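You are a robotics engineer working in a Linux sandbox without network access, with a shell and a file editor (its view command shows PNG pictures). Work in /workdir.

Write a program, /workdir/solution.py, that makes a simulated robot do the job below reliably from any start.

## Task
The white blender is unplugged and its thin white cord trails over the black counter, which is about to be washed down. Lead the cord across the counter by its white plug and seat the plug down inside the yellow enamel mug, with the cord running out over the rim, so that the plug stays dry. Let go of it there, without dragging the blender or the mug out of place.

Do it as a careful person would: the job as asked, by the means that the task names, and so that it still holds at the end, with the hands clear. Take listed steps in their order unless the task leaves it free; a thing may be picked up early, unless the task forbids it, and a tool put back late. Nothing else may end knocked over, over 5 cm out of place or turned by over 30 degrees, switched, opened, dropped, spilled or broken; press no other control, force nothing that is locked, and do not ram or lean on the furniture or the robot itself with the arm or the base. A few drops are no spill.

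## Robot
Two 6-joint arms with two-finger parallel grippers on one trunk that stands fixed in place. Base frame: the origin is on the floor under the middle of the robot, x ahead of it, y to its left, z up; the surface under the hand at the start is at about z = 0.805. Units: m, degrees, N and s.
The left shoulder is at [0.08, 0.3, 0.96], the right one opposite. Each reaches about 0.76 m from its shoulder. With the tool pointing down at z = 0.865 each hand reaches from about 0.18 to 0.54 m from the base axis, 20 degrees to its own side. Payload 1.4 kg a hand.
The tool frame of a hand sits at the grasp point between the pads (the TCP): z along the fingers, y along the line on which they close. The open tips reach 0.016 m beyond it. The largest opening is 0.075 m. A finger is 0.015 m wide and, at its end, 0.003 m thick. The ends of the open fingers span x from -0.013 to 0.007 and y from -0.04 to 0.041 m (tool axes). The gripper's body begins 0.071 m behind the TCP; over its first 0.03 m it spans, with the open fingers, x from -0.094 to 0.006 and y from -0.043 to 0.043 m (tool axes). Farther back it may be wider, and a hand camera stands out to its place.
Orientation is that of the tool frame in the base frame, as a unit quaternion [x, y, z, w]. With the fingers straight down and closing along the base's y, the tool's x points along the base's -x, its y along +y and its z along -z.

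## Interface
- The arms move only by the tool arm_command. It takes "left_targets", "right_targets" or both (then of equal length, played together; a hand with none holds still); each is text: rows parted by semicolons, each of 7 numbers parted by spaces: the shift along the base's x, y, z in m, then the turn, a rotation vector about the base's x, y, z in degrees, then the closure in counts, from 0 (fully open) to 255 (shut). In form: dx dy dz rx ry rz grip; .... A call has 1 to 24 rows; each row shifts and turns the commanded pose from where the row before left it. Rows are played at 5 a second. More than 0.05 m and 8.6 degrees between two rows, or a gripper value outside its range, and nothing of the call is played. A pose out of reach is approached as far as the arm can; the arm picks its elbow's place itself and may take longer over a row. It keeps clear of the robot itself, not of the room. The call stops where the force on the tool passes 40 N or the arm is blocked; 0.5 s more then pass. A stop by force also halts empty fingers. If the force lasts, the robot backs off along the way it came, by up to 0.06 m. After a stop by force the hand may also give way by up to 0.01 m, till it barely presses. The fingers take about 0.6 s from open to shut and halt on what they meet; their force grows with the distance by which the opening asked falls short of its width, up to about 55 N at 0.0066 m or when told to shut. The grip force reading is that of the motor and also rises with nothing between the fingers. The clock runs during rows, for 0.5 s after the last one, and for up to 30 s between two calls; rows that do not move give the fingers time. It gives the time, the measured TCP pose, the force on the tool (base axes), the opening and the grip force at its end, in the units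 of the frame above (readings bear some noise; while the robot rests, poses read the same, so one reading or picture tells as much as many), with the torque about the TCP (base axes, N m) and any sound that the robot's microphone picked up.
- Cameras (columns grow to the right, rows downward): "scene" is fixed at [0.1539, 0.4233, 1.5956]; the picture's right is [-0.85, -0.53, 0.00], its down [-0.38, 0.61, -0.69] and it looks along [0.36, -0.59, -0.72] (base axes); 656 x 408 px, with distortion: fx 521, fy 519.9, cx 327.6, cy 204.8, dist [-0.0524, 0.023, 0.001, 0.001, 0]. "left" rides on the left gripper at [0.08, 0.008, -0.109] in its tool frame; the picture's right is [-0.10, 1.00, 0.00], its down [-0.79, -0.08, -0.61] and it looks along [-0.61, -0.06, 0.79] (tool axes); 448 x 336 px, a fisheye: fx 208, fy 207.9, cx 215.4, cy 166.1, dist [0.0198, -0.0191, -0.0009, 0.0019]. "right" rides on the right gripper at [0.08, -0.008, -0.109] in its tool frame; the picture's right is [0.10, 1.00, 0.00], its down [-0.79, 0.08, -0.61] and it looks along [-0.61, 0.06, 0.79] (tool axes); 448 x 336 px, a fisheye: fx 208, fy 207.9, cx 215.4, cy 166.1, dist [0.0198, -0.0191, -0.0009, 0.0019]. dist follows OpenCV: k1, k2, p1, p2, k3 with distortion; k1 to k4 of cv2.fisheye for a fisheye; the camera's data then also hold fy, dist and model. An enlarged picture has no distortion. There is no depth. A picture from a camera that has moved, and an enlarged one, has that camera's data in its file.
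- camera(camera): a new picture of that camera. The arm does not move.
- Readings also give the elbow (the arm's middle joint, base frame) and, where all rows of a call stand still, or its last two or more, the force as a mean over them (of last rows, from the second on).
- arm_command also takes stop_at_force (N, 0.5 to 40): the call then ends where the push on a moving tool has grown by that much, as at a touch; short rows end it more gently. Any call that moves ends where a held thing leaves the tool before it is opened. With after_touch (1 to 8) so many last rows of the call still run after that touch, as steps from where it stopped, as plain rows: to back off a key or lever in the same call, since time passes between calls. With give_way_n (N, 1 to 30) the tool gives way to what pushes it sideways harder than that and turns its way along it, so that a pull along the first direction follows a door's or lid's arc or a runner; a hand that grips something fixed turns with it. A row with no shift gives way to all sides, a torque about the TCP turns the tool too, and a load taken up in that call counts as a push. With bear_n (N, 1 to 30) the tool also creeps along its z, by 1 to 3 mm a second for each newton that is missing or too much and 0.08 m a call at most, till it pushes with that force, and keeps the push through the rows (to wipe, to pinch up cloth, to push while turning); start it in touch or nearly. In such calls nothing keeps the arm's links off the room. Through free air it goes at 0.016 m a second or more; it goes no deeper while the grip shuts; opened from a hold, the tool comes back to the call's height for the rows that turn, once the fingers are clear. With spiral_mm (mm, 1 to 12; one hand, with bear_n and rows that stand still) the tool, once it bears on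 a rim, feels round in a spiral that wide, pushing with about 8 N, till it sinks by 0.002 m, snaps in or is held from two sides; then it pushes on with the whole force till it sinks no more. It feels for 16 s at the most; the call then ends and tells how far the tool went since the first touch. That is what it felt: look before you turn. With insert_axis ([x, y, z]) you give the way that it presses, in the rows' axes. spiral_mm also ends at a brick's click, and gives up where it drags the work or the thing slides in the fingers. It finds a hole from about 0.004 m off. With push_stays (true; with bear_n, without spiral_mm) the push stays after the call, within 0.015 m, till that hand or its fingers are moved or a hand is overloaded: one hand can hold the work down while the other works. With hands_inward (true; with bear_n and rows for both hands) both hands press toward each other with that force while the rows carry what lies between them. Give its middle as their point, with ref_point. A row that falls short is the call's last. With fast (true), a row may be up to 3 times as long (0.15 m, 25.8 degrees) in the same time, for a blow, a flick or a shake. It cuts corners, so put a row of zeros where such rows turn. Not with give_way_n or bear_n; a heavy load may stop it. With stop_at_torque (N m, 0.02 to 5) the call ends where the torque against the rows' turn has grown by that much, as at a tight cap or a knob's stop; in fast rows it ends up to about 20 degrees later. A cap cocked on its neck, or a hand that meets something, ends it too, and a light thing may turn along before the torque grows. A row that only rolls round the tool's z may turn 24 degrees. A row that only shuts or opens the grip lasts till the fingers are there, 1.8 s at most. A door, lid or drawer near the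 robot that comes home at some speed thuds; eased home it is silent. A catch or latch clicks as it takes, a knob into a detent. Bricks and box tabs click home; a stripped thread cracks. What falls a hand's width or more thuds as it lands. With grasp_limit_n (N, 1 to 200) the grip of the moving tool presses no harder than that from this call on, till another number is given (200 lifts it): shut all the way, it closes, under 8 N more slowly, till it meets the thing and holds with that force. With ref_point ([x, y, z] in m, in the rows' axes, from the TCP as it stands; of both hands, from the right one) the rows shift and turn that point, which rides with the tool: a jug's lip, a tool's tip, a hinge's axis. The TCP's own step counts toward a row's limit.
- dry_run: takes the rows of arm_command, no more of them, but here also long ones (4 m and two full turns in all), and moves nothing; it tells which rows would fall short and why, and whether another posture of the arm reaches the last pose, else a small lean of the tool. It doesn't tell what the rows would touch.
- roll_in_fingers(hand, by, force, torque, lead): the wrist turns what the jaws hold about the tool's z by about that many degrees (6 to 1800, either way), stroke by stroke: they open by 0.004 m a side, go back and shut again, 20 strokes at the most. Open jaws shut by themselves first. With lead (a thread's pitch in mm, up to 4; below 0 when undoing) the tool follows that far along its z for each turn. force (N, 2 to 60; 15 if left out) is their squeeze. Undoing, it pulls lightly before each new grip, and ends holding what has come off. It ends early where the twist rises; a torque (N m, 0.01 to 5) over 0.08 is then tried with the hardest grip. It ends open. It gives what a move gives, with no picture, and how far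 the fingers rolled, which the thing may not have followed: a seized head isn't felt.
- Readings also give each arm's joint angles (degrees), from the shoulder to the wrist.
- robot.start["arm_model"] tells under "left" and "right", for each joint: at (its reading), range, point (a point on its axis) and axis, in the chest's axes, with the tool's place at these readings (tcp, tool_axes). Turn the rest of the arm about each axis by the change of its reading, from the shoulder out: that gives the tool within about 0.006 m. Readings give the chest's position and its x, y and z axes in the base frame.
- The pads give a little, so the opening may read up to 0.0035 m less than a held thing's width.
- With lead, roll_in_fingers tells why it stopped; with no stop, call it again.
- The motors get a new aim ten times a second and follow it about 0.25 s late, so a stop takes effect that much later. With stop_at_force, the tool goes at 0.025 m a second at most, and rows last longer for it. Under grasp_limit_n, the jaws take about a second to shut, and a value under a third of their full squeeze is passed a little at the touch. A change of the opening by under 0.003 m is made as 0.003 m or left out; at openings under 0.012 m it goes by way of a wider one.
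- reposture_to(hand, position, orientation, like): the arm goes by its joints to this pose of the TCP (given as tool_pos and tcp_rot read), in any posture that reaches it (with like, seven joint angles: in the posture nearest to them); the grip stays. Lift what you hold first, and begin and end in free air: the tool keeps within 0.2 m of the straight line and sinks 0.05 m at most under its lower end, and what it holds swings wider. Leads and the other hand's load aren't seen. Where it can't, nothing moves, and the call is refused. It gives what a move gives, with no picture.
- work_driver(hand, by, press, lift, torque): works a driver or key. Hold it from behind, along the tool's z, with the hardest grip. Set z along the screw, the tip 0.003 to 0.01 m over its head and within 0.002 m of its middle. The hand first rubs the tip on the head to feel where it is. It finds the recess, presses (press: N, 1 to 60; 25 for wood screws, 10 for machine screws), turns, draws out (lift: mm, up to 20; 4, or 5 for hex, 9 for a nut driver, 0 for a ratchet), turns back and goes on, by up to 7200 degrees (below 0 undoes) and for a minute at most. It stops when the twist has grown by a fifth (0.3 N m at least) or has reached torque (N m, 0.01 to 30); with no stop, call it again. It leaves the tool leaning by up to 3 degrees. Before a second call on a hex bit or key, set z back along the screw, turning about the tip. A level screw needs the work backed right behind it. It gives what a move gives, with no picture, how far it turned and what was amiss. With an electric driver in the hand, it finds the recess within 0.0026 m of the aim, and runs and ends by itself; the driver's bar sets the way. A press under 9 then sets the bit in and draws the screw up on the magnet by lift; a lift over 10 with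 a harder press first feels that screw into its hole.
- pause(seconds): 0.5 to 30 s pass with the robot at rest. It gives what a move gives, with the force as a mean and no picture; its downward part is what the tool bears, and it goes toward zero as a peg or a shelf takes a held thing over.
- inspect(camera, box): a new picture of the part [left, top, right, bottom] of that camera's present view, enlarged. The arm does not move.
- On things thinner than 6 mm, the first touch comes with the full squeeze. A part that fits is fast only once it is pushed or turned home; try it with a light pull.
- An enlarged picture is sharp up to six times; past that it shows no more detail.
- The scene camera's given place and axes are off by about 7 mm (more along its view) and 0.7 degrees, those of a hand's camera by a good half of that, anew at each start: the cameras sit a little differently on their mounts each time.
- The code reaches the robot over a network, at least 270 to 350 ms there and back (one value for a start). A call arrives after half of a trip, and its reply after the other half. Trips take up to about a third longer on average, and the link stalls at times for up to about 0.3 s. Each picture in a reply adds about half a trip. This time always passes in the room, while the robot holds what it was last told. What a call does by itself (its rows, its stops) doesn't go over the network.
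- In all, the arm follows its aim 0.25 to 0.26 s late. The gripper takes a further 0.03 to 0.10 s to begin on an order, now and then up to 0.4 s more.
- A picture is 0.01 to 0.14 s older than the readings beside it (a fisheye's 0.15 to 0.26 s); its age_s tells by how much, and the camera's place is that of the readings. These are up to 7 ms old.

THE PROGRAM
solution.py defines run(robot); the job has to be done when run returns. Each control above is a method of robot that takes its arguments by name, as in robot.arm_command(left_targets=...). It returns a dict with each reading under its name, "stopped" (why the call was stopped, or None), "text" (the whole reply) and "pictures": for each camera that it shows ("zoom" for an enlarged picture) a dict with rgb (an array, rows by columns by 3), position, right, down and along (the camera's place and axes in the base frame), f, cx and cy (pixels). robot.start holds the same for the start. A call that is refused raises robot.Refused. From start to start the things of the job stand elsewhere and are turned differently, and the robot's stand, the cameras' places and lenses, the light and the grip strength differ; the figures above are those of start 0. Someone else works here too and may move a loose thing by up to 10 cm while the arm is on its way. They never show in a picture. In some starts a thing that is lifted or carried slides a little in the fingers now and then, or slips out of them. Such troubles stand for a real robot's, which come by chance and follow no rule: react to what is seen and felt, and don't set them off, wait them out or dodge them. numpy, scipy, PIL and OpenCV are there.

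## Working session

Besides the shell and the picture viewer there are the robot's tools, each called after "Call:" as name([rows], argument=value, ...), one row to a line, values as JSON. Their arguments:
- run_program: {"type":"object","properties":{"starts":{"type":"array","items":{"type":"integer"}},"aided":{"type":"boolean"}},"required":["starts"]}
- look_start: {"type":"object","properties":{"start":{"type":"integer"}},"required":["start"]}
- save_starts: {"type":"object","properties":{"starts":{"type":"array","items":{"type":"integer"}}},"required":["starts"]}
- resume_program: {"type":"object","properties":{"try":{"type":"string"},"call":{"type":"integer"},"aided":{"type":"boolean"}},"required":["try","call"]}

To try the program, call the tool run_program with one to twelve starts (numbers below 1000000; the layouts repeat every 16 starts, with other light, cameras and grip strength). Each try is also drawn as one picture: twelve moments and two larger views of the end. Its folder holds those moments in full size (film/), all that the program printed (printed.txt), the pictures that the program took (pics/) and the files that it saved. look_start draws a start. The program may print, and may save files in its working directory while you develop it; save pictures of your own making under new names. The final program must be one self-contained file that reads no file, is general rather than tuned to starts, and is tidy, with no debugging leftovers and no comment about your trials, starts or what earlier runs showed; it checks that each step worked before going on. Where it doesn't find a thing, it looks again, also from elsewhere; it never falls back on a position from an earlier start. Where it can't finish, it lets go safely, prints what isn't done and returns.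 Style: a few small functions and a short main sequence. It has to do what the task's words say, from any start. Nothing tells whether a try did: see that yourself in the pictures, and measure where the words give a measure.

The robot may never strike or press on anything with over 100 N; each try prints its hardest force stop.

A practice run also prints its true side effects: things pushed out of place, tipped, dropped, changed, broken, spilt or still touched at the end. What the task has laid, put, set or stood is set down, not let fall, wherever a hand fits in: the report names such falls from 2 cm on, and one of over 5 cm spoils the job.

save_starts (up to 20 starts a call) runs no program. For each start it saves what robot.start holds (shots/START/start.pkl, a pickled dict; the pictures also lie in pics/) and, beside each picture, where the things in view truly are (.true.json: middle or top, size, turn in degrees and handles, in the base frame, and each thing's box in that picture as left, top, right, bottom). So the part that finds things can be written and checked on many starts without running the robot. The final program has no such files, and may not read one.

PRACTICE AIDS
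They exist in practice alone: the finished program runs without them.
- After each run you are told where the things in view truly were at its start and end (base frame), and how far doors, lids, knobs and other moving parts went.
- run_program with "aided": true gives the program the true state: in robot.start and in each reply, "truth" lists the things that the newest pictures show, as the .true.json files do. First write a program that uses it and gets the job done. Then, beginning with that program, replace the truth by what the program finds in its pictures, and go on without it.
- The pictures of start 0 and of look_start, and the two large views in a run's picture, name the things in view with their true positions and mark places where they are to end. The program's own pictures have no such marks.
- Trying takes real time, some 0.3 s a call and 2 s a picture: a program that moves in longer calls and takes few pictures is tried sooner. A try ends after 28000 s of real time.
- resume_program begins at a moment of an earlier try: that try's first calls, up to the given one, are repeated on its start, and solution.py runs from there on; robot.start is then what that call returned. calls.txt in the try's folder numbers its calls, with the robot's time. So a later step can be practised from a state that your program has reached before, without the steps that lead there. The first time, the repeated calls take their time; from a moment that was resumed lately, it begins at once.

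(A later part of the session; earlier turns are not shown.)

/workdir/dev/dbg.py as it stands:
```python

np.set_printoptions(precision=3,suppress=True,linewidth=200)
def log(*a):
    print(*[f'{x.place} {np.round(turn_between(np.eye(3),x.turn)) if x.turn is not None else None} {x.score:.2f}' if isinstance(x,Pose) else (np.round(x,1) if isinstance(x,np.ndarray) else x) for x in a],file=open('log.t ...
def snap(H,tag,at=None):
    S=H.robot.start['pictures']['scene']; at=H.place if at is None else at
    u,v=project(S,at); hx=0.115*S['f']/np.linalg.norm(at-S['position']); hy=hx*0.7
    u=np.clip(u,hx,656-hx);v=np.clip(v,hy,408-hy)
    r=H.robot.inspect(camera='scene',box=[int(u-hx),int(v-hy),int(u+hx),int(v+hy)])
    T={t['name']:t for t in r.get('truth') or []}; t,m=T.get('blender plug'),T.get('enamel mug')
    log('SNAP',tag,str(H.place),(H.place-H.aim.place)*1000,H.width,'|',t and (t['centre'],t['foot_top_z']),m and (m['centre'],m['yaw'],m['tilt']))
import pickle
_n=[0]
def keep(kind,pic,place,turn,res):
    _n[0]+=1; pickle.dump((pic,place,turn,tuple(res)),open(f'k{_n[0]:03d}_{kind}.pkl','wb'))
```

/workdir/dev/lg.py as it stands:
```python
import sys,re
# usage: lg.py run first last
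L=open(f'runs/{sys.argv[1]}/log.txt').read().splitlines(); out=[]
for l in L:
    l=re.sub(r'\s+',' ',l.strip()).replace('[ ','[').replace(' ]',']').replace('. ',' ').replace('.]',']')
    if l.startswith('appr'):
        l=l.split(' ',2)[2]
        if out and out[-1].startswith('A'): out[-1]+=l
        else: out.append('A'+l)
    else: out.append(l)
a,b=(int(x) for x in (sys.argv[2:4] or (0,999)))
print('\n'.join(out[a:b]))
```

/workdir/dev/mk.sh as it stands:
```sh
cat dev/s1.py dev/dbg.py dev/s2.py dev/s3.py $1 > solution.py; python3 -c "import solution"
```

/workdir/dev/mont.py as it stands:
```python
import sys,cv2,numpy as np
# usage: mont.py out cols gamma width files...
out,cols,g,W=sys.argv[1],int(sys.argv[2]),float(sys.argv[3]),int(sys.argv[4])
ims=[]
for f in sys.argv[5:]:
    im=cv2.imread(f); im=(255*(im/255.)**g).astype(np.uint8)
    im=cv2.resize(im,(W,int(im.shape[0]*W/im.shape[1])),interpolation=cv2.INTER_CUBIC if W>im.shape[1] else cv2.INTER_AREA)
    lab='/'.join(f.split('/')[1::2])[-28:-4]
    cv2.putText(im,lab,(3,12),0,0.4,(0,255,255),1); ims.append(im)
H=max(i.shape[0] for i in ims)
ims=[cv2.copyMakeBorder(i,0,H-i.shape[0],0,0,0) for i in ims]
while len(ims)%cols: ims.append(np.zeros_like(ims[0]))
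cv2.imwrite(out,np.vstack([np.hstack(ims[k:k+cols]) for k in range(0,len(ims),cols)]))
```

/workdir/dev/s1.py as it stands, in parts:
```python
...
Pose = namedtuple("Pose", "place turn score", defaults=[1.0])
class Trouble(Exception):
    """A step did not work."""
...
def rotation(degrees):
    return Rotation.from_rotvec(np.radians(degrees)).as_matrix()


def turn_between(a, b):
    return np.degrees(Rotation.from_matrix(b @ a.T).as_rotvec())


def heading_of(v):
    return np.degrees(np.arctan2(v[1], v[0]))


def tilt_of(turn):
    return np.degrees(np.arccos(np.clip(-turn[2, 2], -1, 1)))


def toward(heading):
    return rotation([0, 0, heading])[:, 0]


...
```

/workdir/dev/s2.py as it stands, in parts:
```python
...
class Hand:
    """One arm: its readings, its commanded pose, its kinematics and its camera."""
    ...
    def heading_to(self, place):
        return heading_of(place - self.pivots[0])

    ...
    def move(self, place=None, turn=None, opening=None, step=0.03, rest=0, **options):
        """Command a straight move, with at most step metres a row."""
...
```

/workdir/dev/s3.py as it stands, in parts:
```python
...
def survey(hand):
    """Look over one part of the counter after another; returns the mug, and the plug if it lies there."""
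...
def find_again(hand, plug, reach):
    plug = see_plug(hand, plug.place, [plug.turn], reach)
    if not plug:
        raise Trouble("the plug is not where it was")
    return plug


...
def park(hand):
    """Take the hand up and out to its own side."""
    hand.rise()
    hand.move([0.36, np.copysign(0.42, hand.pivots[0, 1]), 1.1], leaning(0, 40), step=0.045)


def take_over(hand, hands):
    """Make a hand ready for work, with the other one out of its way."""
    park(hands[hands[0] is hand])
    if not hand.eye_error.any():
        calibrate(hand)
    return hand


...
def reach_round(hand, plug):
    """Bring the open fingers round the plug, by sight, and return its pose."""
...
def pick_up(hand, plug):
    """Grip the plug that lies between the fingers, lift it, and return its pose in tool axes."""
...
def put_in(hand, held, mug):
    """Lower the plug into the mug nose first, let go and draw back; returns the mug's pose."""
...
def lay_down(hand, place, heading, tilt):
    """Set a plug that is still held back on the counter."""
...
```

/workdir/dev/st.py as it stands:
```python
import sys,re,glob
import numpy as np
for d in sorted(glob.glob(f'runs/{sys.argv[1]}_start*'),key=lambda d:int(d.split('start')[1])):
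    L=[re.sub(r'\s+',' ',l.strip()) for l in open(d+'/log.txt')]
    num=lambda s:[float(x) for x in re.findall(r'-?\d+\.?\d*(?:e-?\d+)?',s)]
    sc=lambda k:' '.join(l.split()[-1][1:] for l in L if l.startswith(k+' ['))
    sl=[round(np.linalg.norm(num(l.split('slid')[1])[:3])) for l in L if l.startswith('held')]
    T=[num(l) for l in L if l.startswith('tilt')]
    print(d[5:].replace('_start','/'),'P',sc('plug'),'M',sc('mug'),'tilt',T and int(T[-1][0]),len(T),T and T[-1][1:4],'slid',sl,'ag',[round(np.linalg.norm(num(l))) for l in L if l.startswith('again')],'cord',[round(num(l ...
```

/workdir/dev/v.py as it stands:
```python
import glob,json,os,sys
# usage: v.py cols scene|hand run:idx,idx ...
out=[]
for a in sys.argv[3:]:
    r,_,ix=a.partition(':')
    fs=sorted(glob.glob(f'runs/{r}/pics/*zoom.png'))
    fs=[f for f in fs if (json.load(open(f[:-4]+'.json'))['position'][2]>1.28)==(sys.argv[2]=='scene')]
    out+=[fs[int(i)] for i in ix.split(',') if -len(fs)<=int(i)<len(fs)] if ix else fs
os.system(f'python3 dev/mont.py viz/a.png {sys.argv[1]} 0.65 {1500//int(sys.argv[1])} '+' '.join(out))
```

View /workdir/viz/a.png

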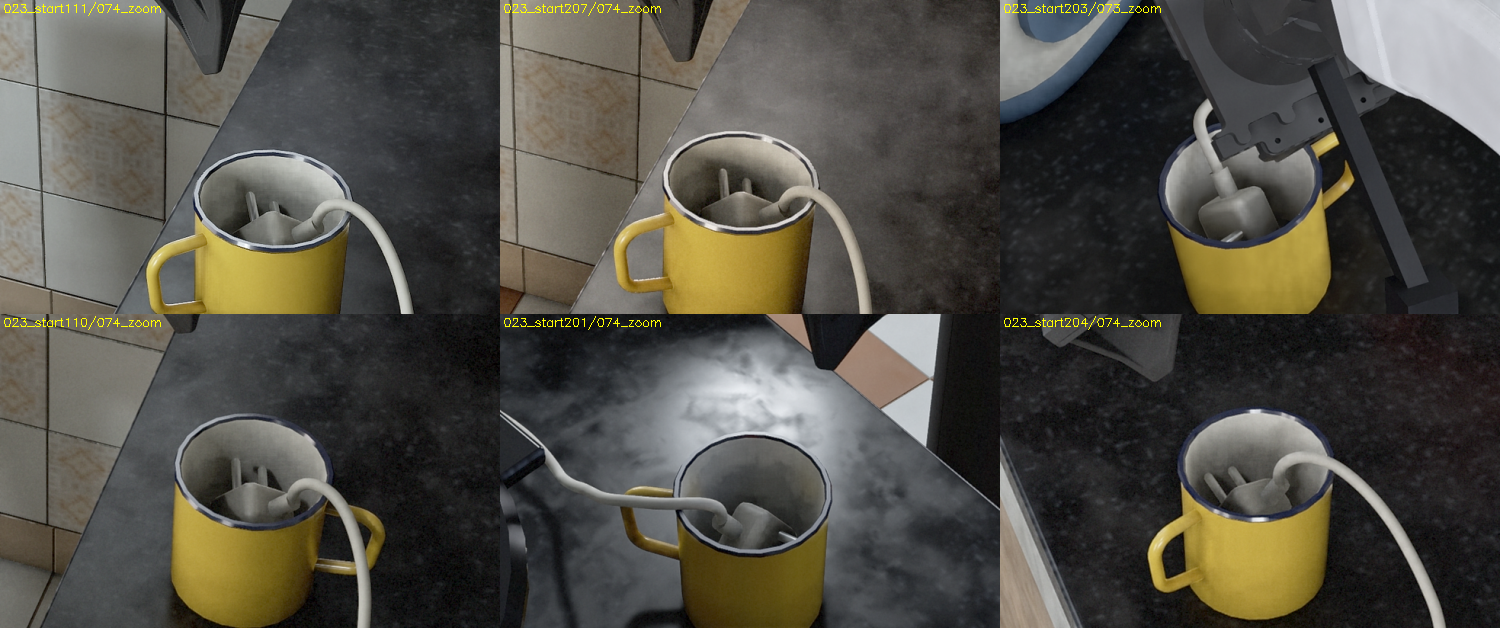

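View /workdir/runs/023_start207/film.png

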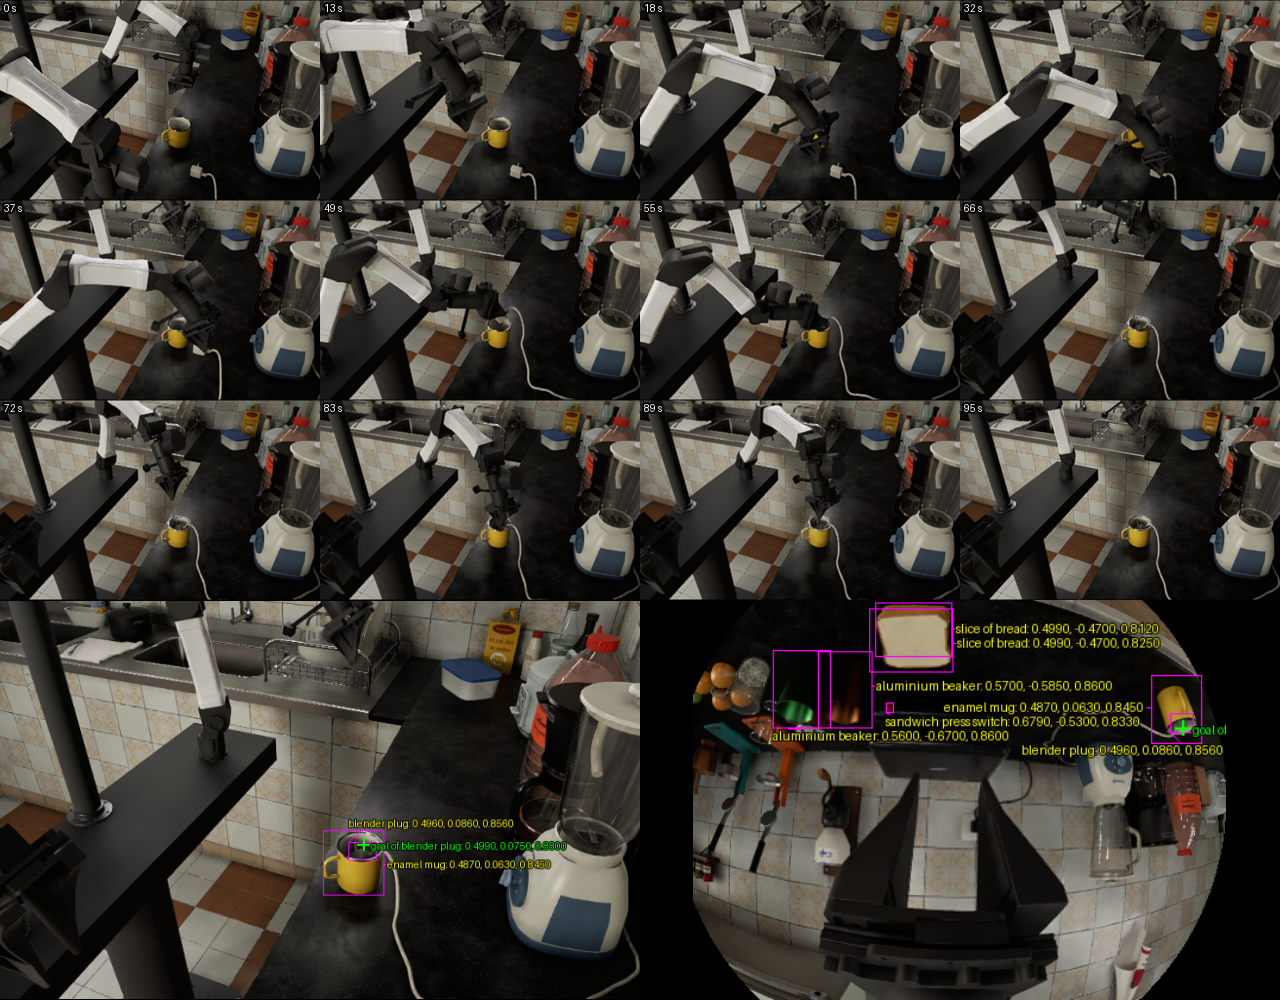

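```bash
cd /workdir && for s in 111 207 203 110 206 201 204 200 202 205; do echo $s; grep SNAP runs/023_start$s/log.txt | sed 's/.*SNAP \([a-z]*\).*| /\1 /' ; done; python3 dev/v.py 4 scene 023_start207 023_start203
```

```text
111
down ([0.497, 0.075, 0.875], [0.85, 0.899]) ([0.488, 0.057, 0.845], -129.0, 0)
open ([0.493, 0.08, 0.855], [0.824, 0.887]) ([0.487, 0.058, 0.845], -131.0, 0)
push ([0.502, 0.085, 0.847], [0.818, 0.877]) ([0.487, 0.061, 0.845], -134.0, 0)
end ([0.495, 0.084, 0.854], [0.824, 0.885]) ([0.487, 0.062, 0.845], -134.0, 0)
207
down ([0.496, 0.076, 0.875], [0.851, 0.9]) ([0.488, 0.057, 0.845], -129.0, 0)
open ([0.494, 0.082, 0.857], [0.826, 0.888]) ([0.487, 0.059, 0.845], -132.0, 0)
push ([0.503, 0.087, 0.849], [0.819, 0.879]) ([0.487, 0.063, 0.845], -135.0, 0)
end ([0.496, 0.086, 0.856], [0.824, 0.887]) ([0.487, 0.063, 0.845], -135.0, 0)
203
down ([0.583, 0.088, 0.877], [0.852, 0.902]) ([0.582, 0.065, 0.845], -102.0, 0)
open ([0.585, 0.096, 0.854], [0.824, 0.885]) ([0.581, 0.066, 0.845], -103.0, 0)
push ([0.592, 0.096, 0.849], [0.818, 0.879]) ([0.581, 0.068, 0.845], -106.0, 0)
end ([0.587, 0.098, 0.853], [0.823, 0.884]) ([0.58, 0.069, 0.845], -106.0, 0)
110
down ([0.502, 0.129, 0.872], [0.846, 0.897]) ([0.527, 0.13, 0.845], 8.0, 0)
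open ([0.508, 0.14, 0.853], [0.823, 0.884]) ([0.527, 0.13, 0.845], 4.0, 0)
push ([0.517, 0.144, 0.845], [0.816, 0.874]) ([0.529, 0.133, 0.845], -1.0, 0)
end ([0.51, 0.144, 0.851], [0.821, 0.882]) ([0.529, 0.133, 0.845], -1.0, 0)
206
down ([0.5, 0.129, 0.873], [0.848, 0.898]) ([0.527, 0.13, 0.845], 8.0, 0)
open ([0.506, 0.14, 0.855], [0.824, 0.886]) ([0.526, 0.13, 0.845], 3.0, 0)
push ([0.517, 0.144, 0.844], [0.816, 0.873]) ([0.528, 0.132, 0.845], -1.0, 0)
end ([0.509, 0.144, 0.851], [0.82, 0.882]) ([0.528, 0.133, 0.845], -1.0, 0)
201
down ([0.514, 0.224, 0.877], [0.852, 0.902]) ([0.533, 0.211, 0.845], -43.0, 0)
open ([0.52, 0.235, 0.853], [0.823, 0.883]) ([0.532, 0.212, 0.845], -46.0, 0)
push ([0.53, 0.235, 0.839], [0.813, 0.866]) ([0.532, 0.213, 0.845], -48.0, 0)
end ([0.519, 0.237, 0.848], [0.818, 0.878]) ([0.532, 0.213, 0.845], -48.0, 0)
204
down ([0.467, 0.241, 0.877], [0.852, 0.903]) ([0.461, 0.229, 0.845], -158.0, 0)
open ([0.473, 0.249, 0.852], [0.821, 0.883]) ([0.46, 0.23, 0.845], -159.0, 0)
push ([0.483, 0.248, 0.835], [0.811, 0.858]) ([0.46, 0.232, 0.845], -161.0, 0)
end ([0.471, 0.251, 0.845], [0.816, 0.874]) ([0.46, 0.232, 0.845], -161.0, 0)
200
down ([0.619, 0.016, 0.879], [0.853, 0.904]) ([0.613, -0.001, 0.845], -134.0, 0)
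open ([0.625, 0.004, 0.833], [0.806, 0.859]) ([0.613, -0.002, 0.845], -135.0, 0)
push ([0.625, 0.004, 0.833], [0.806, 0.859]) ([0.613, -0.002, 0.845], -135.0, 0)
end ([0.624, 0.004, 0.833], [0.805, 0.86]) ([0.611, -0.002, 0.845], -136.0, 0)
202
down ([0.604, 0.053, 0.874], [0.85, 0.899]) ([0.621, 0.059, 0.845], 42.0, 0)
open ([0.601, 0.061, 0.839], [0.809, 0.87]) ([0.621, 0.06, 0.845], 39.0, 0)
push ([0.601, 0.061, 0.839], [0.809, 0.87]) ([0.621, 0.06, 0.845], 39.0, 0)
end ([0.601, 0.061, 0.839], [0.809, 0.87]) ([0.621, 0.06, 0.845], 39.0, 0)
205
down ([0.661, -0.031, 0.874], [0.85, 0.898]) ([0.682, -0.041, 0.845], -26.0, 0)
open ([0.658, -0.022, 0.839], [0.809, 0.87]) ([0.681, -0.041, 0.845], -27.0, 0)
push ([0.658, -0.022, 0.839], [0.809, 0.87]) ([0.681, -0.041, 0.845], -27.0, 0)
end ([0.657, -0.022, 0.84], [0.809, 0.87]) ([0.68, -0.041, 0.845], -27.0, 0)
```

View /workdir/viz/a.png

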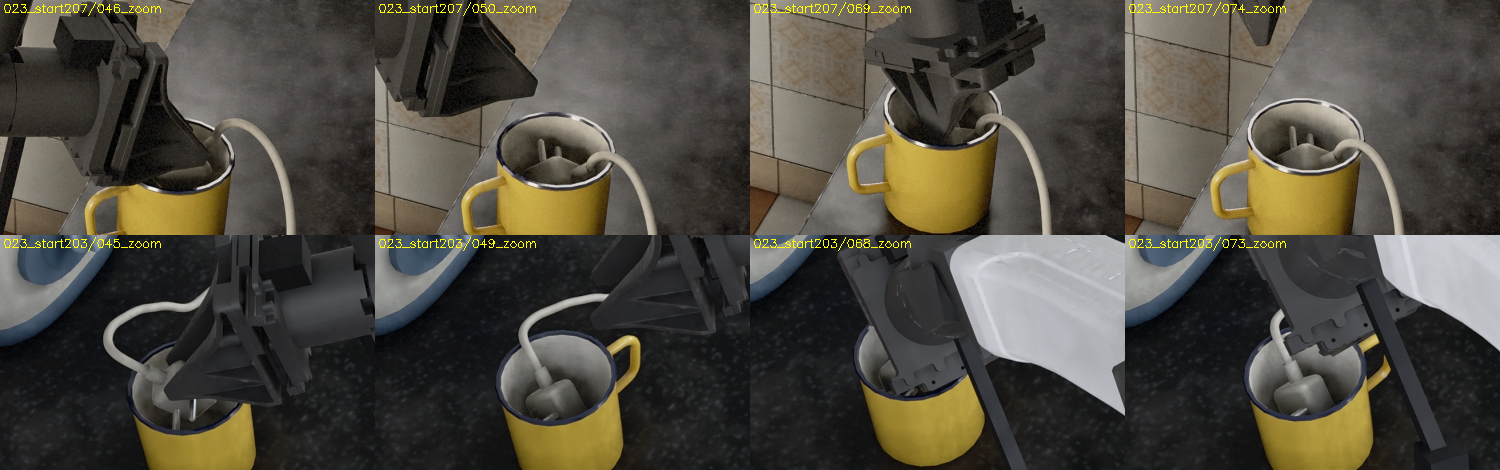

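```bash
cd /workdir && ls dev runs | head -150 | tr '\n' ' '; echo; for f in dev/x4.py dev/x5.py dev/x6.py; do echo "== $f"; cat $f; done
```

```text
dev: calib.py dbg.py e1.py e2.py e3.py e4.py e5.py e6.py e7.py e8.py e9.py ex.py lg.py lib.py mk.sh mont.py mot.py prof.py reach.py s1.py s1_old.py s2.py s2_old.py s3.py s3_old.py sc.py st.py t1.py t2.py t3.py t4.py t5.py t6.py t7.py t8.py v.py vis.py x1.py x2.py x3.py x4.py x5.py x6.py  runs: 002_start8 003_start2 004_start2 005_start0 006_start0 007_start0 007_start13 007_start5 007_start6 007_start8 007_start9 008_start0 009_start0 010_start0 010_start2 011_start2 012_start12 012_start13 012_start3 012_start8 013_start12 013_start3 014_start12 015_start12 015_start3 015_start6 015_start9 016_start13 017_start0 017_start1 017_start10 017_start11 017_start12 017_start3 018_start1 018_start10 019_start0 019_start1 019_start10 020_start0 020_start1 021_start0 021_start1 021_start4 022_start100 022_start101 022_start102 022_start103 022_start104 022_start105 022_start106 022_start107 022_start108 022_start109 023_start110 023_start111 023_start200 023_start201 023_start202 023_start203 023_start204 023_start205 023_start206 023_start207 
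== dev/x4.py
def ik(H,place,turn):
    def miss(a):
        p=H.pose_at(a); return np.r_[1000*(p.place-place),5*turn_between(p.turn,turn)]
    return least_squares(miss,H.zero).x
_mv=Hand.move
def mv(self,*a,**k):
    try: _mv(self,*a,**k)
    finally:
        if self.side=='right' and self.place[2]<0.93:
            q=ik(self,self.place,self.turn); c=ik(self,*self.aim[:2])
            print('J',np.round(q,2),'lag',np.round(c-q,2),file=open('log.txt','a'))
Hand.move=mv
def run(robot):
    hands=[Hand(robot,'right'),Hand(robot,'left')]
    ac=robot.arm_command
    def ac2(**k):
        r=ac(**k)
        if 'reach' in r['text']: log(r['text'][:500])
        return r
    robot.arm_command=ac2
    mug,plug=survey(take_over(hands[0],hands))
    try: reach_round(hands[0],plug)
    except Trouble as t: print(t)
== dev/x5.py
VAR='B'
def run(robot):
    hands=[Hand(robot,'right'),Hand(robot,'left')]; hand=hands[0]
    mug,plug=survey(take_over(hand,hands))
    plug=reach_round(hand,plug); held=pick_up(hand,plug)
    mug=go_over(hand,mug,55); h=hand.heading_to(mug.place); P=at_height(mug.place,CARRY)
    if VAR=='A': hand.travel(P+0.13*UP-0.02*toward(h),h,65)
    if VAR=='B':
        d=unit([-0.6,0.8,0]); hand.travel(P+0.06*UP-0.03*toward(h),h,65); hand.travel(P+0.11*d+0.07*UP,hand.heading_to(P+0.1*d),65)
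    snap(hand,'over')
    mug=put_in(hand,held,mug); park(hand); robot.pause(seconds=2)
    snap(hand,'rest',mug.place)
== dev/x6.py
def run(robot):
    hands=[Hand(robot,'right'),Hand(robot,'left')]; hand=hands[0]
    mug,plug=survey(take_over(hand,hands))
    mug=lead_in(hand,plug,mug)
    hand=take_over(hands[1],hands); hand.move(opening=0)
    for depth,off in ((0.027,0),(0.036,0),(0.045,0),(0.054,0)):
        mug = go_over(hand, mug, 35)
        heading = hand.heading_to(mug.place)
        turn = mug.turn @ leaning(heading, hand.lean_for(mug.place + 0.03 * UP, heading, range(20, 70, 3)))
        bottom = mug.place - depth * mug.turn[:, 2] - turn @ [0,0,0.016]+off*toward(heading)
        hand.move(bottom + (0.043+depth) * UP, turn, step=0.015)
        hand.approach(bottom, -mug.turn[:, 2], np.linspace(depth+0.02,0,6))
        snap(hand, f'push{depth}',mug.place)
        hand.move(hand.aim.place + (0.033+depth) * UP, step=0.005)
        snap(hand, 'up',mug.place)
    park(hand)
```

```bash
cd /workdir && cat > dev/x7.py <<'EOF'
def run(robot):
    hands=[Hand(robot,'right'),Hand(robot,'left')]; hand=hands[0]
    mug,plug=survey(take_over(hand,hands))
    plug=reach_round(hand,plug); rest,tilt=hand.place,tilt_of(hand.turn); h=heading_of(plug.turn[:,0])
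    held=pick_up(hand,plug)
    near=rest+[-0.09,-0.09,0]
    lay_down(hand,near,h,tilt)
    plug=Pose(hand.place+hand.turn@held.place,hand.turn@held.turn)
    hand.move(opening=0.075,rest=3)
    snap(hand,'laid')
    plug=find_again(hand,plug,0.02)
    hand.move(hand.aim.place-0.04*hand.turn[:,2],step=0.01)
    plug=reach_round(hand,plug)
    held=pick_up(hand,plug)
    mug=put_in(hand,held,mug); park(hand); robot.pause(seconds=2)
    snap(hand,'rest',mug.place)
EOF
sh dev/mk.sh dev/x7.py
```

```text
(no output)
```

Call:
run_program(starts=[15,11,9], aided=true)

```text
start 15: the program ran to its end; ended at 105 s after 67 calls; force stops 0; side effects: none; picture: runs/024_start15/film.png
truly, at the start (base frame, m): blender plug middle [0.6, -0.053, 0.822], turned 95.0 degrees; enamel mug middle [0.488, 0.057, 0.845], turned -129.0 degrees; slice of bread middle [0.499, -0.47, 0.825]; slice of bread middle [0.499, -0.47, 0.812]; corner cupboard door bolt middle [0.422, 0.31, 0.657], slid to 0.0 (shut 0.0, open 0.03); corner cupboard latch middle [0.42, 0.233, 0.604], turned to -0.0 degrees (shut 0.0, open 90.0); aluminium beaker middle [0.57, -0.585, 0.86], turned -90.0 degrees; coffee maker switch middle [0.75, 0.314, 0.821], turned to -12.0 degrees (shut -12.0, open 12.0); sandwich press switch middle [0.679, -0.53, 0.833], turned to -7.0 degrees (shut -7.0, open 7.0); blender dial middle [0.753, 0.101, 0.872], turned to 0.0 degrees (shut 0.0, open 100.0); aluminium beaker middle [0.56, -0.67, 0.86], turned -90.0 degrees; sandwich press plate middle [0.793, -0.42, 0.898], turned to -0.0 degrees (shut 0.0, open 100.0); coffee carafe middle [0.812, 0.311, 0.904], turned -144.0 degrees; sandwich press middle [0.816, -0.42, 0.839], turned -90.0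 degrees
truly, at the end (base frame, m): blender plug middle [0.493, 0.081, 0.855], turned -132.0 degrees; enamel mug middle [0.488, 0.058, 0.845], turned -129.0 degrees; slice of bread middle [0.499, -0.47, 0.825]; slice of bread middle [0.499, -0.47, 0.812]; aluminium beaker middle [0.57, -0.585, 0.86], turned -90.0 degrees; aluminium beaker middle [0.56, -0.67, 0.86], turned -90.0 degrees; sandwich press switch middle [0.679, -0.53, 0.833], turned to -7.0 degrees (shut -7.0, open 7.0)
truly, parts that move: corner cupboard door bolt slides from 0 (shut) to 30 (open) mm: 0 at the start, 0 to 0 on the way, 0 at the end; corner cupboard latch turns from 0 (shut) to 90 (open) degrees: -0 at the start, -0 to -0 on the way, -0 at the end; coffee maker switch turns from -12 (shut) to 12 (open) degrees: -12 at the start, -12 to -12 on the way, -12 at the end; sandwich press switch turns from -7 (shut) to 7 (open) degrees: -7 at the start, -7 to -7 on the way, -7 at the end; blender dial turns from 0 (shut) to 100 (open) degrees: 0 at the start, 0 to 0 on the way, 0 at the end; sandwich press plate turns from 0 (shut) to 100 (open) degrees: -0 at the start, -0 to -0 on the way, -0 at the end; blender rotor turns from 0 (shut) to 360 (open) degrees: 0 at the start, 0 to 0 on the way, 0 at the end

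start 11: the program ran to its end; ended at 105 s after 67 calls; force stops 0; side effects: none; picture: runs/024_start11/film.png
truly, at the start (base frame, m): blender plug middle [0.6, -0.153, 0.822], turned 95.0 degrees; enamel mug middle [0.582, 0.065, 0.845], turned -102.0 degrees; corner cupboard door bolt middle [0.422, 0.21, 0.657], slid to 0.0 (shut 0.0, open 0.03); slice of bread middle [0.499, -0.57, 0.825]; slice of bread middle [0.499, -0.57, 0.812]; corner cupboard latch middle [0.42, 0.133, 0.604], turned to -0.0 degrees (shut 0.0, open 90.0); coffee maker switch middle [0.75, 0.214, 0.821], turned to -12.0 degrees (shut -12.0, open 12.0); aluminium beaker middle [0.57, -0.685, 0.86], turned -90.0 degrees; coffee carafe middle [0.812, 0.211, 0.904], turned -144.0 degrees; sandwich press switch middle [0.679, -0.63, 0.833], turned to -7.0 degrees (shut -7.0, open 7.0)
truly, at the end (base frame, m): blender plug middle [0.585, 0.095, 0.856], turned -161.0 degrees; enamel mug middle [0.58, 0.066, 0.845], turned -104.0 degrees; slice of bread middle [0.499, -0.57, 0.825]; slice of bread middle [0.499, -0.57, 0.812]; aluminium beaker middle [0.57, -0.685, 0.86], turned -90.0 degrees
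truly, parts that move: corner cupboard door bolt slides from 0 (shut) to 30 (open) mm: 0 at the start, 0 to 0 on the way, 0 at the end; corner cupboard latch turns from 0 (shut) to 90 (open) degrees: -0 at the start, -0 to -0 on the way, -0 at the end; coffee maker switch turns from -12 (shut) to 12 (open) degrees: -12 at the start, -12 to -12 on the way, -12 at the end; sandwich press switch turns from -7 (shut) to 7 (open) degrees: -7 at the start, -7 to -7 on the way, -7 at the end; blender dial turns from 0 (shut) to 100 (open) degrees: 0 at the start, 0 to 0 on the way, 0 at the end; blender rotor turns from 0 (shut) to 360 (open) degrees: 0 at the start, 0 to 0 on the way, 0 at the end; sandwich press plate turns from 0 (shut) to 100 (open) degrees: -0 at the start, -0 to -0 on the way, -0 at the end; coffee maker lid turns from 0 (shut) to 93 (open) degrees: -0 at the start, -0 to -0 on the way, -0 at the end

start 9: the program ran to its end; ended at 113 s after 67 calls; force stops 0; side effects: none; picture: runs/024_start9/film.png
truly, at the start (base frame, m): blender plug middle [0.55, -0.053, 0.822], turned 95.0 degrees; enamel mug middle [0.533, 0.211, 0.845], turned -43.0 degrees; slice of bread middle [0.449, -0.47, 0.825]; slice of bread middle [0.449, -0.47, 0.812]; corner cupboard door bolt middle [0.372, 0.31, 0.657], slid to 0.0 (shut 0.0, open 0.03); corner cupboard latch middle [0.37, 0.233, 0.604], turned to -0.0 degrees (shut 0.0, open 90.0); coffee maker switch middle [0.7, 0.314, 0.821], turned to -12.0 degrees (shut -12.0, open 12.0); aluminium beaker middle [0.52, -0.585, 0.86], turned -90.0 degrees; sandwich press switch middle [0.629, -0.53, 0.833], turned to -7.0 degrees (shut -7.0, open 7.0); blender dial middle [0.703,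 0.101, 0.872], turned to 0.0 degrees (shut 0.0, open 100.0); sandwich press plate middle [0.743, -0.42, 0.898], turned to -0.0 degrees (shut 0.0, open 100.0); coffee carafe middle [0.762, 0.311, 0.904], turned -144.0 degrees; sandwich press middle [0.766, -0.42, 0.839], turned -90.0 degrees; aluminium beaker middle [0.51, -0.67, 0.86], turned -90.0 degrees; coffee maker middle [0.81, 0.329, 0.955], turned -82.0 degrees; blender cord middle [0.79, -0.108, 0.815]
truly, at the end (base frame, m): blender plug middle [0.521, 0.234, 0.853], turned -160.0 degrees; enamel mug middle [0.532, 0.211, 0.845], turned -44.0 degrees; slice of bread middle [0.449, -0.47, 0.825]; slice of bread middle [0.449, -0.47, 0.812]; aluminium beaker middle [0.52, -0.585, 0.86], turned -90.0 degrees; aluminium beaker middle [0.51, -0.67, 0.86], turned -90.0 degrees; sandwich press switch middle [0.629, -0.53, 0.833], turned to -7.0 degrees (shut -7.0, open 7.0); sandwich press plate middle [0.743, -0.42, 0.898], turned to -0.0 degrees (shut 0.0, open 100.0); corner cupboard door bolt middle [0.372, 0.31, 0.657], slid to 0.0 (shut 0.0, open 0.03); coffee maker switch middle [0.7, 0.314, 0.821], turned to -12.0 degrees (shut -12.0, open 12.0)
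truly, parts that move: corner cupboard door bolt slides from 0 (shut) to 30 (open) mm: 0 at the start, 0 to 0 on the way, 0 at the end; corner cupboard latch turns from 0 (shut) to 90 (open) degrees: -0 at the start, -0 to -0 on the way, -0 at the end; coffee maker switch turns from -12 (shut) to 12 (open) degrees: -12 at the start, -12 to -12 on the way, -12 at the end; sandwich press switch turns from -7 (shut) to 7 (open) degrees: -7 at the start, -7 to -7 on the way, -7 at the end; blender dial turns from 0 (shut) to 100 (open) degrees: 0 at the start, 0 to 0 on the way, 0 at the end; sandwich press plate turns from 0 (shut) to 100 (open) degrees: -0 at the start, -0 to -0 on the way, -0 at the end; blender rotor turns from 0 (shut) to 360 (open) degrees: 0 at the start, 0 to 0 on the way, 0 at the end; coffee maker lid turns from 0 (shut) to 93 (open) degrees: -0 at the start, -0 to -0 on the way, -0 at the end
```

```bash
cd /workdir && python3 dev/st.py 024; for s in 15 11 9; do echo $s; grep SNAP runs/024_start$s/log.txt | sed 's/.*SNAP \([a-z]*\).*| /\1 /' ; done; python3 dev/v.py 4 scene 024_start15 024_start11 024_start9
```

```text
024/9 P .95 .98 .98 .96 .94 .95 .97 .98 .96 .93 .92 .91 .81 M .92 .94 .98 tilt 6 4 [0.4, 2.4, 0.1] slid [2, 2, 1, 1, 2] ag [3] cord [] []
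024/11 P .97 .98 .97 .95 .94 .95 .94 .96 .96 .96 .88 .90 .64 M .88 .92 .78 tilt 6 4 [-1.4, 0.5, -0.6] slid [0, 0, 2, 1] ag [3] cord [] []
024/15 P .95 .91 .99 .97 .97 .83 .96 .98 .97 .98 .94 .93 .86 M .91 .95 .70 tilt 12 4 [0.4, -1.3, 1.5] slid [4, 1, 2, 2, 4] ag [1] cord [] []
15
laid ([0.508, -0.14, 0.822], [0.805, 0.839]) ([0.488, 0.057, 0.845], -129.0, 0)
down ([0.495, 0.077, 0.879], [0.855, 0.904]) ([0.488, 0.057, 0.845], -129.0, 0)
open ([0.493, 0.081, 0.855], [0.824, 0.886]) ([0.488, 0.058, 0.845], -129.0, 0)
rest ([0.493, 0.081, 0.855], [0.824, 0.886]) ([0.488, 0.058, 0.845], -129.0, 0)
11
laid ([0.506, -0.245, 0.822], [0.805, 0.839]) ([0.582, 0.065, 0.845], -102.0, 0)
down ([0.58, 0.085, 0.881], [0.858, 0.905]) ([0.582, 0.065, 0.845], -102.0, 0)
open ([0.585, 0.095, 0.856], [0.825, 0.886]) ([0.58, 0.066, 0.845], -104.0, 0)
rest ([0.585, 0.095, 0.856], [0.825, 0.886]) ([0.58, 0.066, 0.845], -104.0, 0)
9
laid ([0.448, -0.142, 0.822], [0.805, 0.839]) ([0.533, 0.211, 0.845], -43.0, 0)
down ([0.518, 0.229, 0.879], [0.854, 0.903]) ([0.533, 0.211, 0.845], -43.0, 0)
open ([0.521, 0.234, 0.853], [0.823, 0.883]) ([0.532, 0.211, 0.845], -44.0, 0)
rest ([0.521, 0.234, 0.853], [0.823, 0.883]) ([0.532, 0.211, 0.845], -44.0, 0)
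```

View /workdir/viz/a.png

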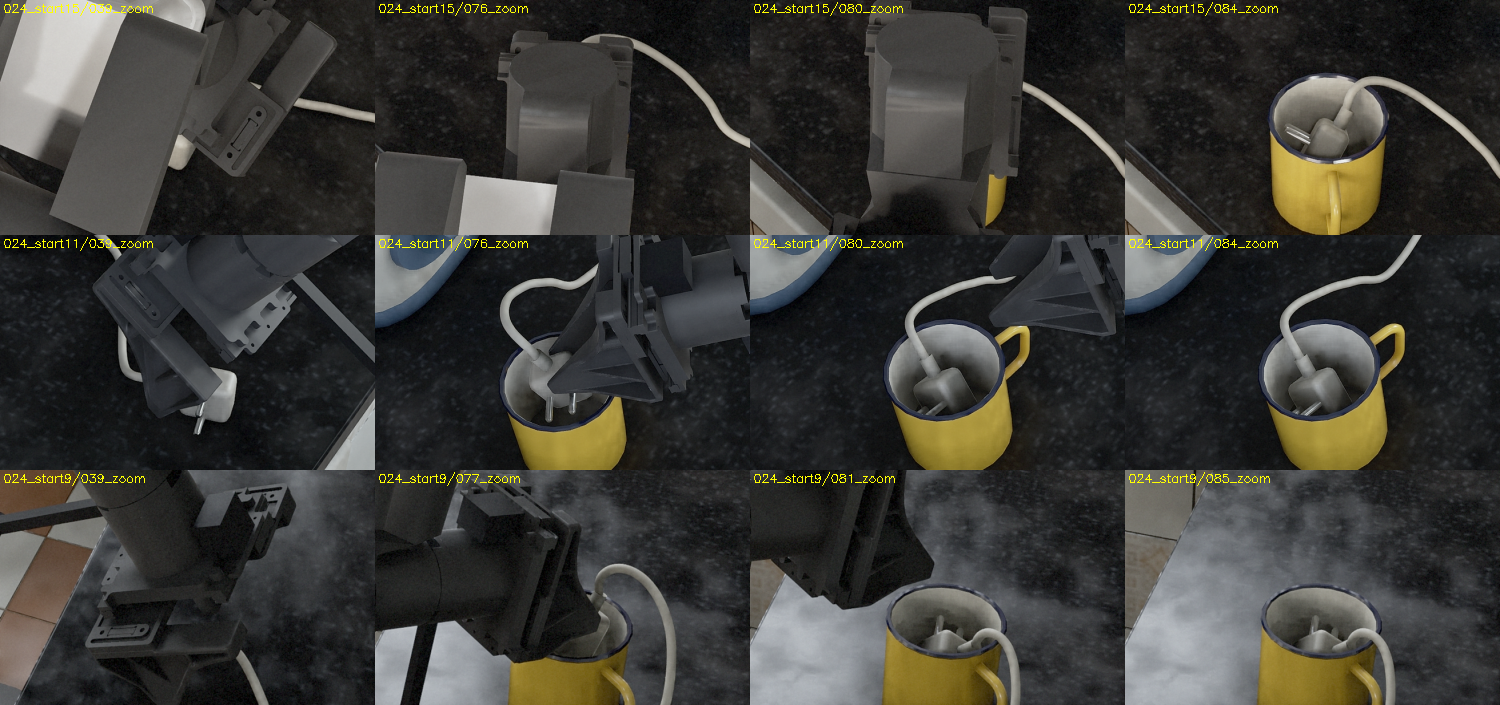

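```bash
cd /workdir && ls runs/013_start12 | head -30; cat runs/013_start12/printed.txt | head -20; grep -n "" runs/013_start12/calls.txt | cut -c1-230 | tail -25; python3 dev/lg.py 013_start12 | tail -25 | cut -c1-200
```

```text
calls.txt
film
film.png
log.txt
pics
printed.txt
solution.py
Traceback (most recent call last):
  File "solution.py", line 615, in run
    held = pick_up(hand, plug)
  File "solution.py", line 471, in pick_up
    hand.move(hand.aim.place + [-0.006, 0, 0.055], step=0.006)
    ~~~~~~~~~^^^^^^^^^^^^^^^^^^^^^^^^^^^^^^^^^^^^^^^^^^^^^^^^^
  File "solution.py", line 603, in mv
    try: _move(self,*a,**k)
         ~~~~~^^^^^^^^^^^^^
  File "solution.py", line 348, in move
    raise Trouble(reply["stopped"])
<run_path>.Trouble: stopped in row 9 (right hand): the held thing left the tool; the commanded pose is now the measured one
5:5 9.2 s pause
6:6 9.4 s camera
7:7 10.9 s pause
8:8 11.2 s inspect
9:9 12.4 s arm_command
10:10 13.7 s pause
11:11 14.0 s camera
12:12 15.5 s pause
13:13 15.8 s inspect
14:14 18.2 s arm_command
15:15 19.5 s arm_command
16:16 20.8 s pause
17:17 21.1 s inspect
18:18 23.5 s arm_command
19:19 24.8 s arm_command
20:20 25.9 s arm_command
21:21 27.2 s pause
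22:22 27.6 s inspect
23:23 29.0 s arm_command
24:24 30.4 s arm_command
25:25 31.8 s arm_command
26:26 33.2 s arm_command
27:27 34.6 s arm_command
28:28 38.2 s arm_command
29:29 41.5 s arm_command
creep [0 0.3 0]
creep [0.1 0.1 0.1]
mug [0.494 0.225 0.881] [1 2 0] 0.88
mv daim [0 0 0] dplace [0 0.1 0] off [1 -1.6 2.2] rot [-0.3 -0.7 0.1]
creep [0 0 0.1]
creep [0 -0.2 0.1]
plug [0.546 -0.073 0.811] [-0 2 -5] 0.85
mv daim [76.5 50 -60] dplace [75.8 50.7 -57.9] off [0.3 -1.1 4.5] rot [0.2 -0.1 0.5]
mv daim [19.9 -1.7 -55] dplace [19.5 0.7 -53.7] off [-0.1 1.4 5.8] rot [0.1 -0.3 -0]
creep [0.1 0 0.2]
plug [0.549 -0.067 0.819] [-1 0 -5] 0.88
mv daim [22.9 2.8 -73.1] dplace [19.3 2.2 -64.2] off [-3.5 0.7 14.9] rot [0.2 -1.3 -0]
mv daim [3 0.5 -7.6] dplace [2.2 -0.1 -6.6] off [-4.4 0.1 15.8] rot [0.2 -1.3 -0]
mv daim [1.2 0.6 -1.9] dplace [0.6 0 -1.7] off [-4.9 -0.5 16.1] rot [0 -1.3 -0]
creep [0 0 0]
plug [0.549 -0.065 0.825] [-1 -1 -5] 0.68
mv daim [-0.4 2.2 -7.9] dplace [-2.2 1.4 -25.2] off [-6.7 -1.3 -1.2] rot [-0.2 0.7 0]
mv daim [1.5 0.7 14.7] dplace [5.4 1.9 32] off [-2.9 -0.1 16.2] rot [0.4 -1.1 -0.2]
mv daim [-3.1 -1 -12.5] dplace [-7.2 -2.7 -28.4] off [-7 -1.8 0.3] rot [-0.2 0.7 0]
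mv daim [3.1 1.3 11.6] dplace [9.6 3.8 31.2] off [-0.5 0.6 19.9] rot [0.7 -1.8 -0.1]
mv daim [-5.1 -1.9 -14.9] dplace [-9.8 -3.5 -32.6] off [-5.2 -1 2.2] rot [-0.1 0.5 0.1]
at [-3.8 -1.3 -15.1] 18
mv daim [0 0 0] dplace [0.8 -0.1 3.7] off [-4.4 -1.1 5.9] rot [0.1 0 0.1]
shut 0.0244
mv daim [-6.1 -1.7 64] dplace [-1.7 -0.6 58.1] off [0 0 0] rot [0 0 0]
```

View /workdir/runs/013_start12/film.png

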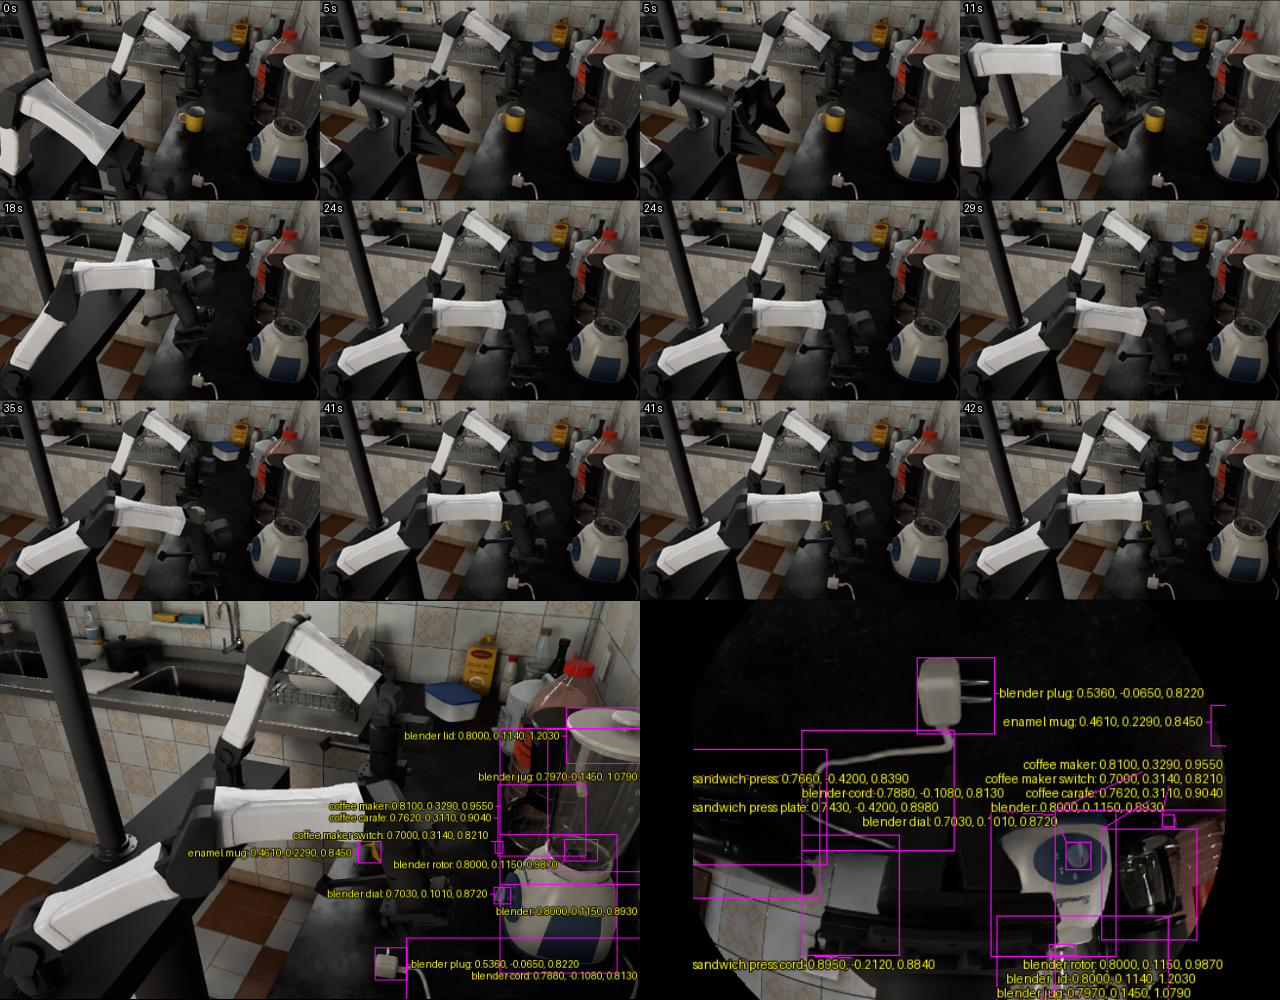

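```bash
cd /workdir && cat > dev/slip.py <<'EOF'
_run=run
def run(robot):
    T={t['name']:t for t in robot.start['truth']}
    m=T.get('enamel mug'); key=m and tuple(np.round(m['centre'][:2],2))
    rng=np.random.default_rng(int(robot.start['pictures']['scene']['rgb'].sum()))
    f=rng.choice(FRACS); done=[]
    mv=Hand.move
    def move(self,place=None,turn=None,*a,**k):
        if not done and self.grip==255 and self.width>0.015 and place is not None and np.linalg.norm((place-self.aim.place)[:2])>0.03:
            done.append(1)
            if f>1: mv(self,place,turn,*a,**k); mv(self,self.aim.place+(f-1)*toward(self.heading_to(place)),step=0.01)
            else: mv(self,self.aim.place+f*(place-self.aim.place),rotation(f*turn_between(self.aim.turn,turn))@self.aim.turn,*a,**k)
            mv(self,opening=0.045,rest=3); mv(self,opening=0,rest=3)
            self.aim=Pose(self.place,self.turn); print('SLIP',f,np.round(self.place,3)); log('SLIP',f)
            raise Trouble('the held thing left the tool')
        return mv(self,place,turn,*a,**k)
    Hand.move=move
    _run(robot)
EOF
(echo "FRACS=[0.4,0.7,0.85,1.0]"; cat dev/slip.py) > dev/x8.py; sh dev/mk.sh dev/x8.py
```

```text
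(no output)
```

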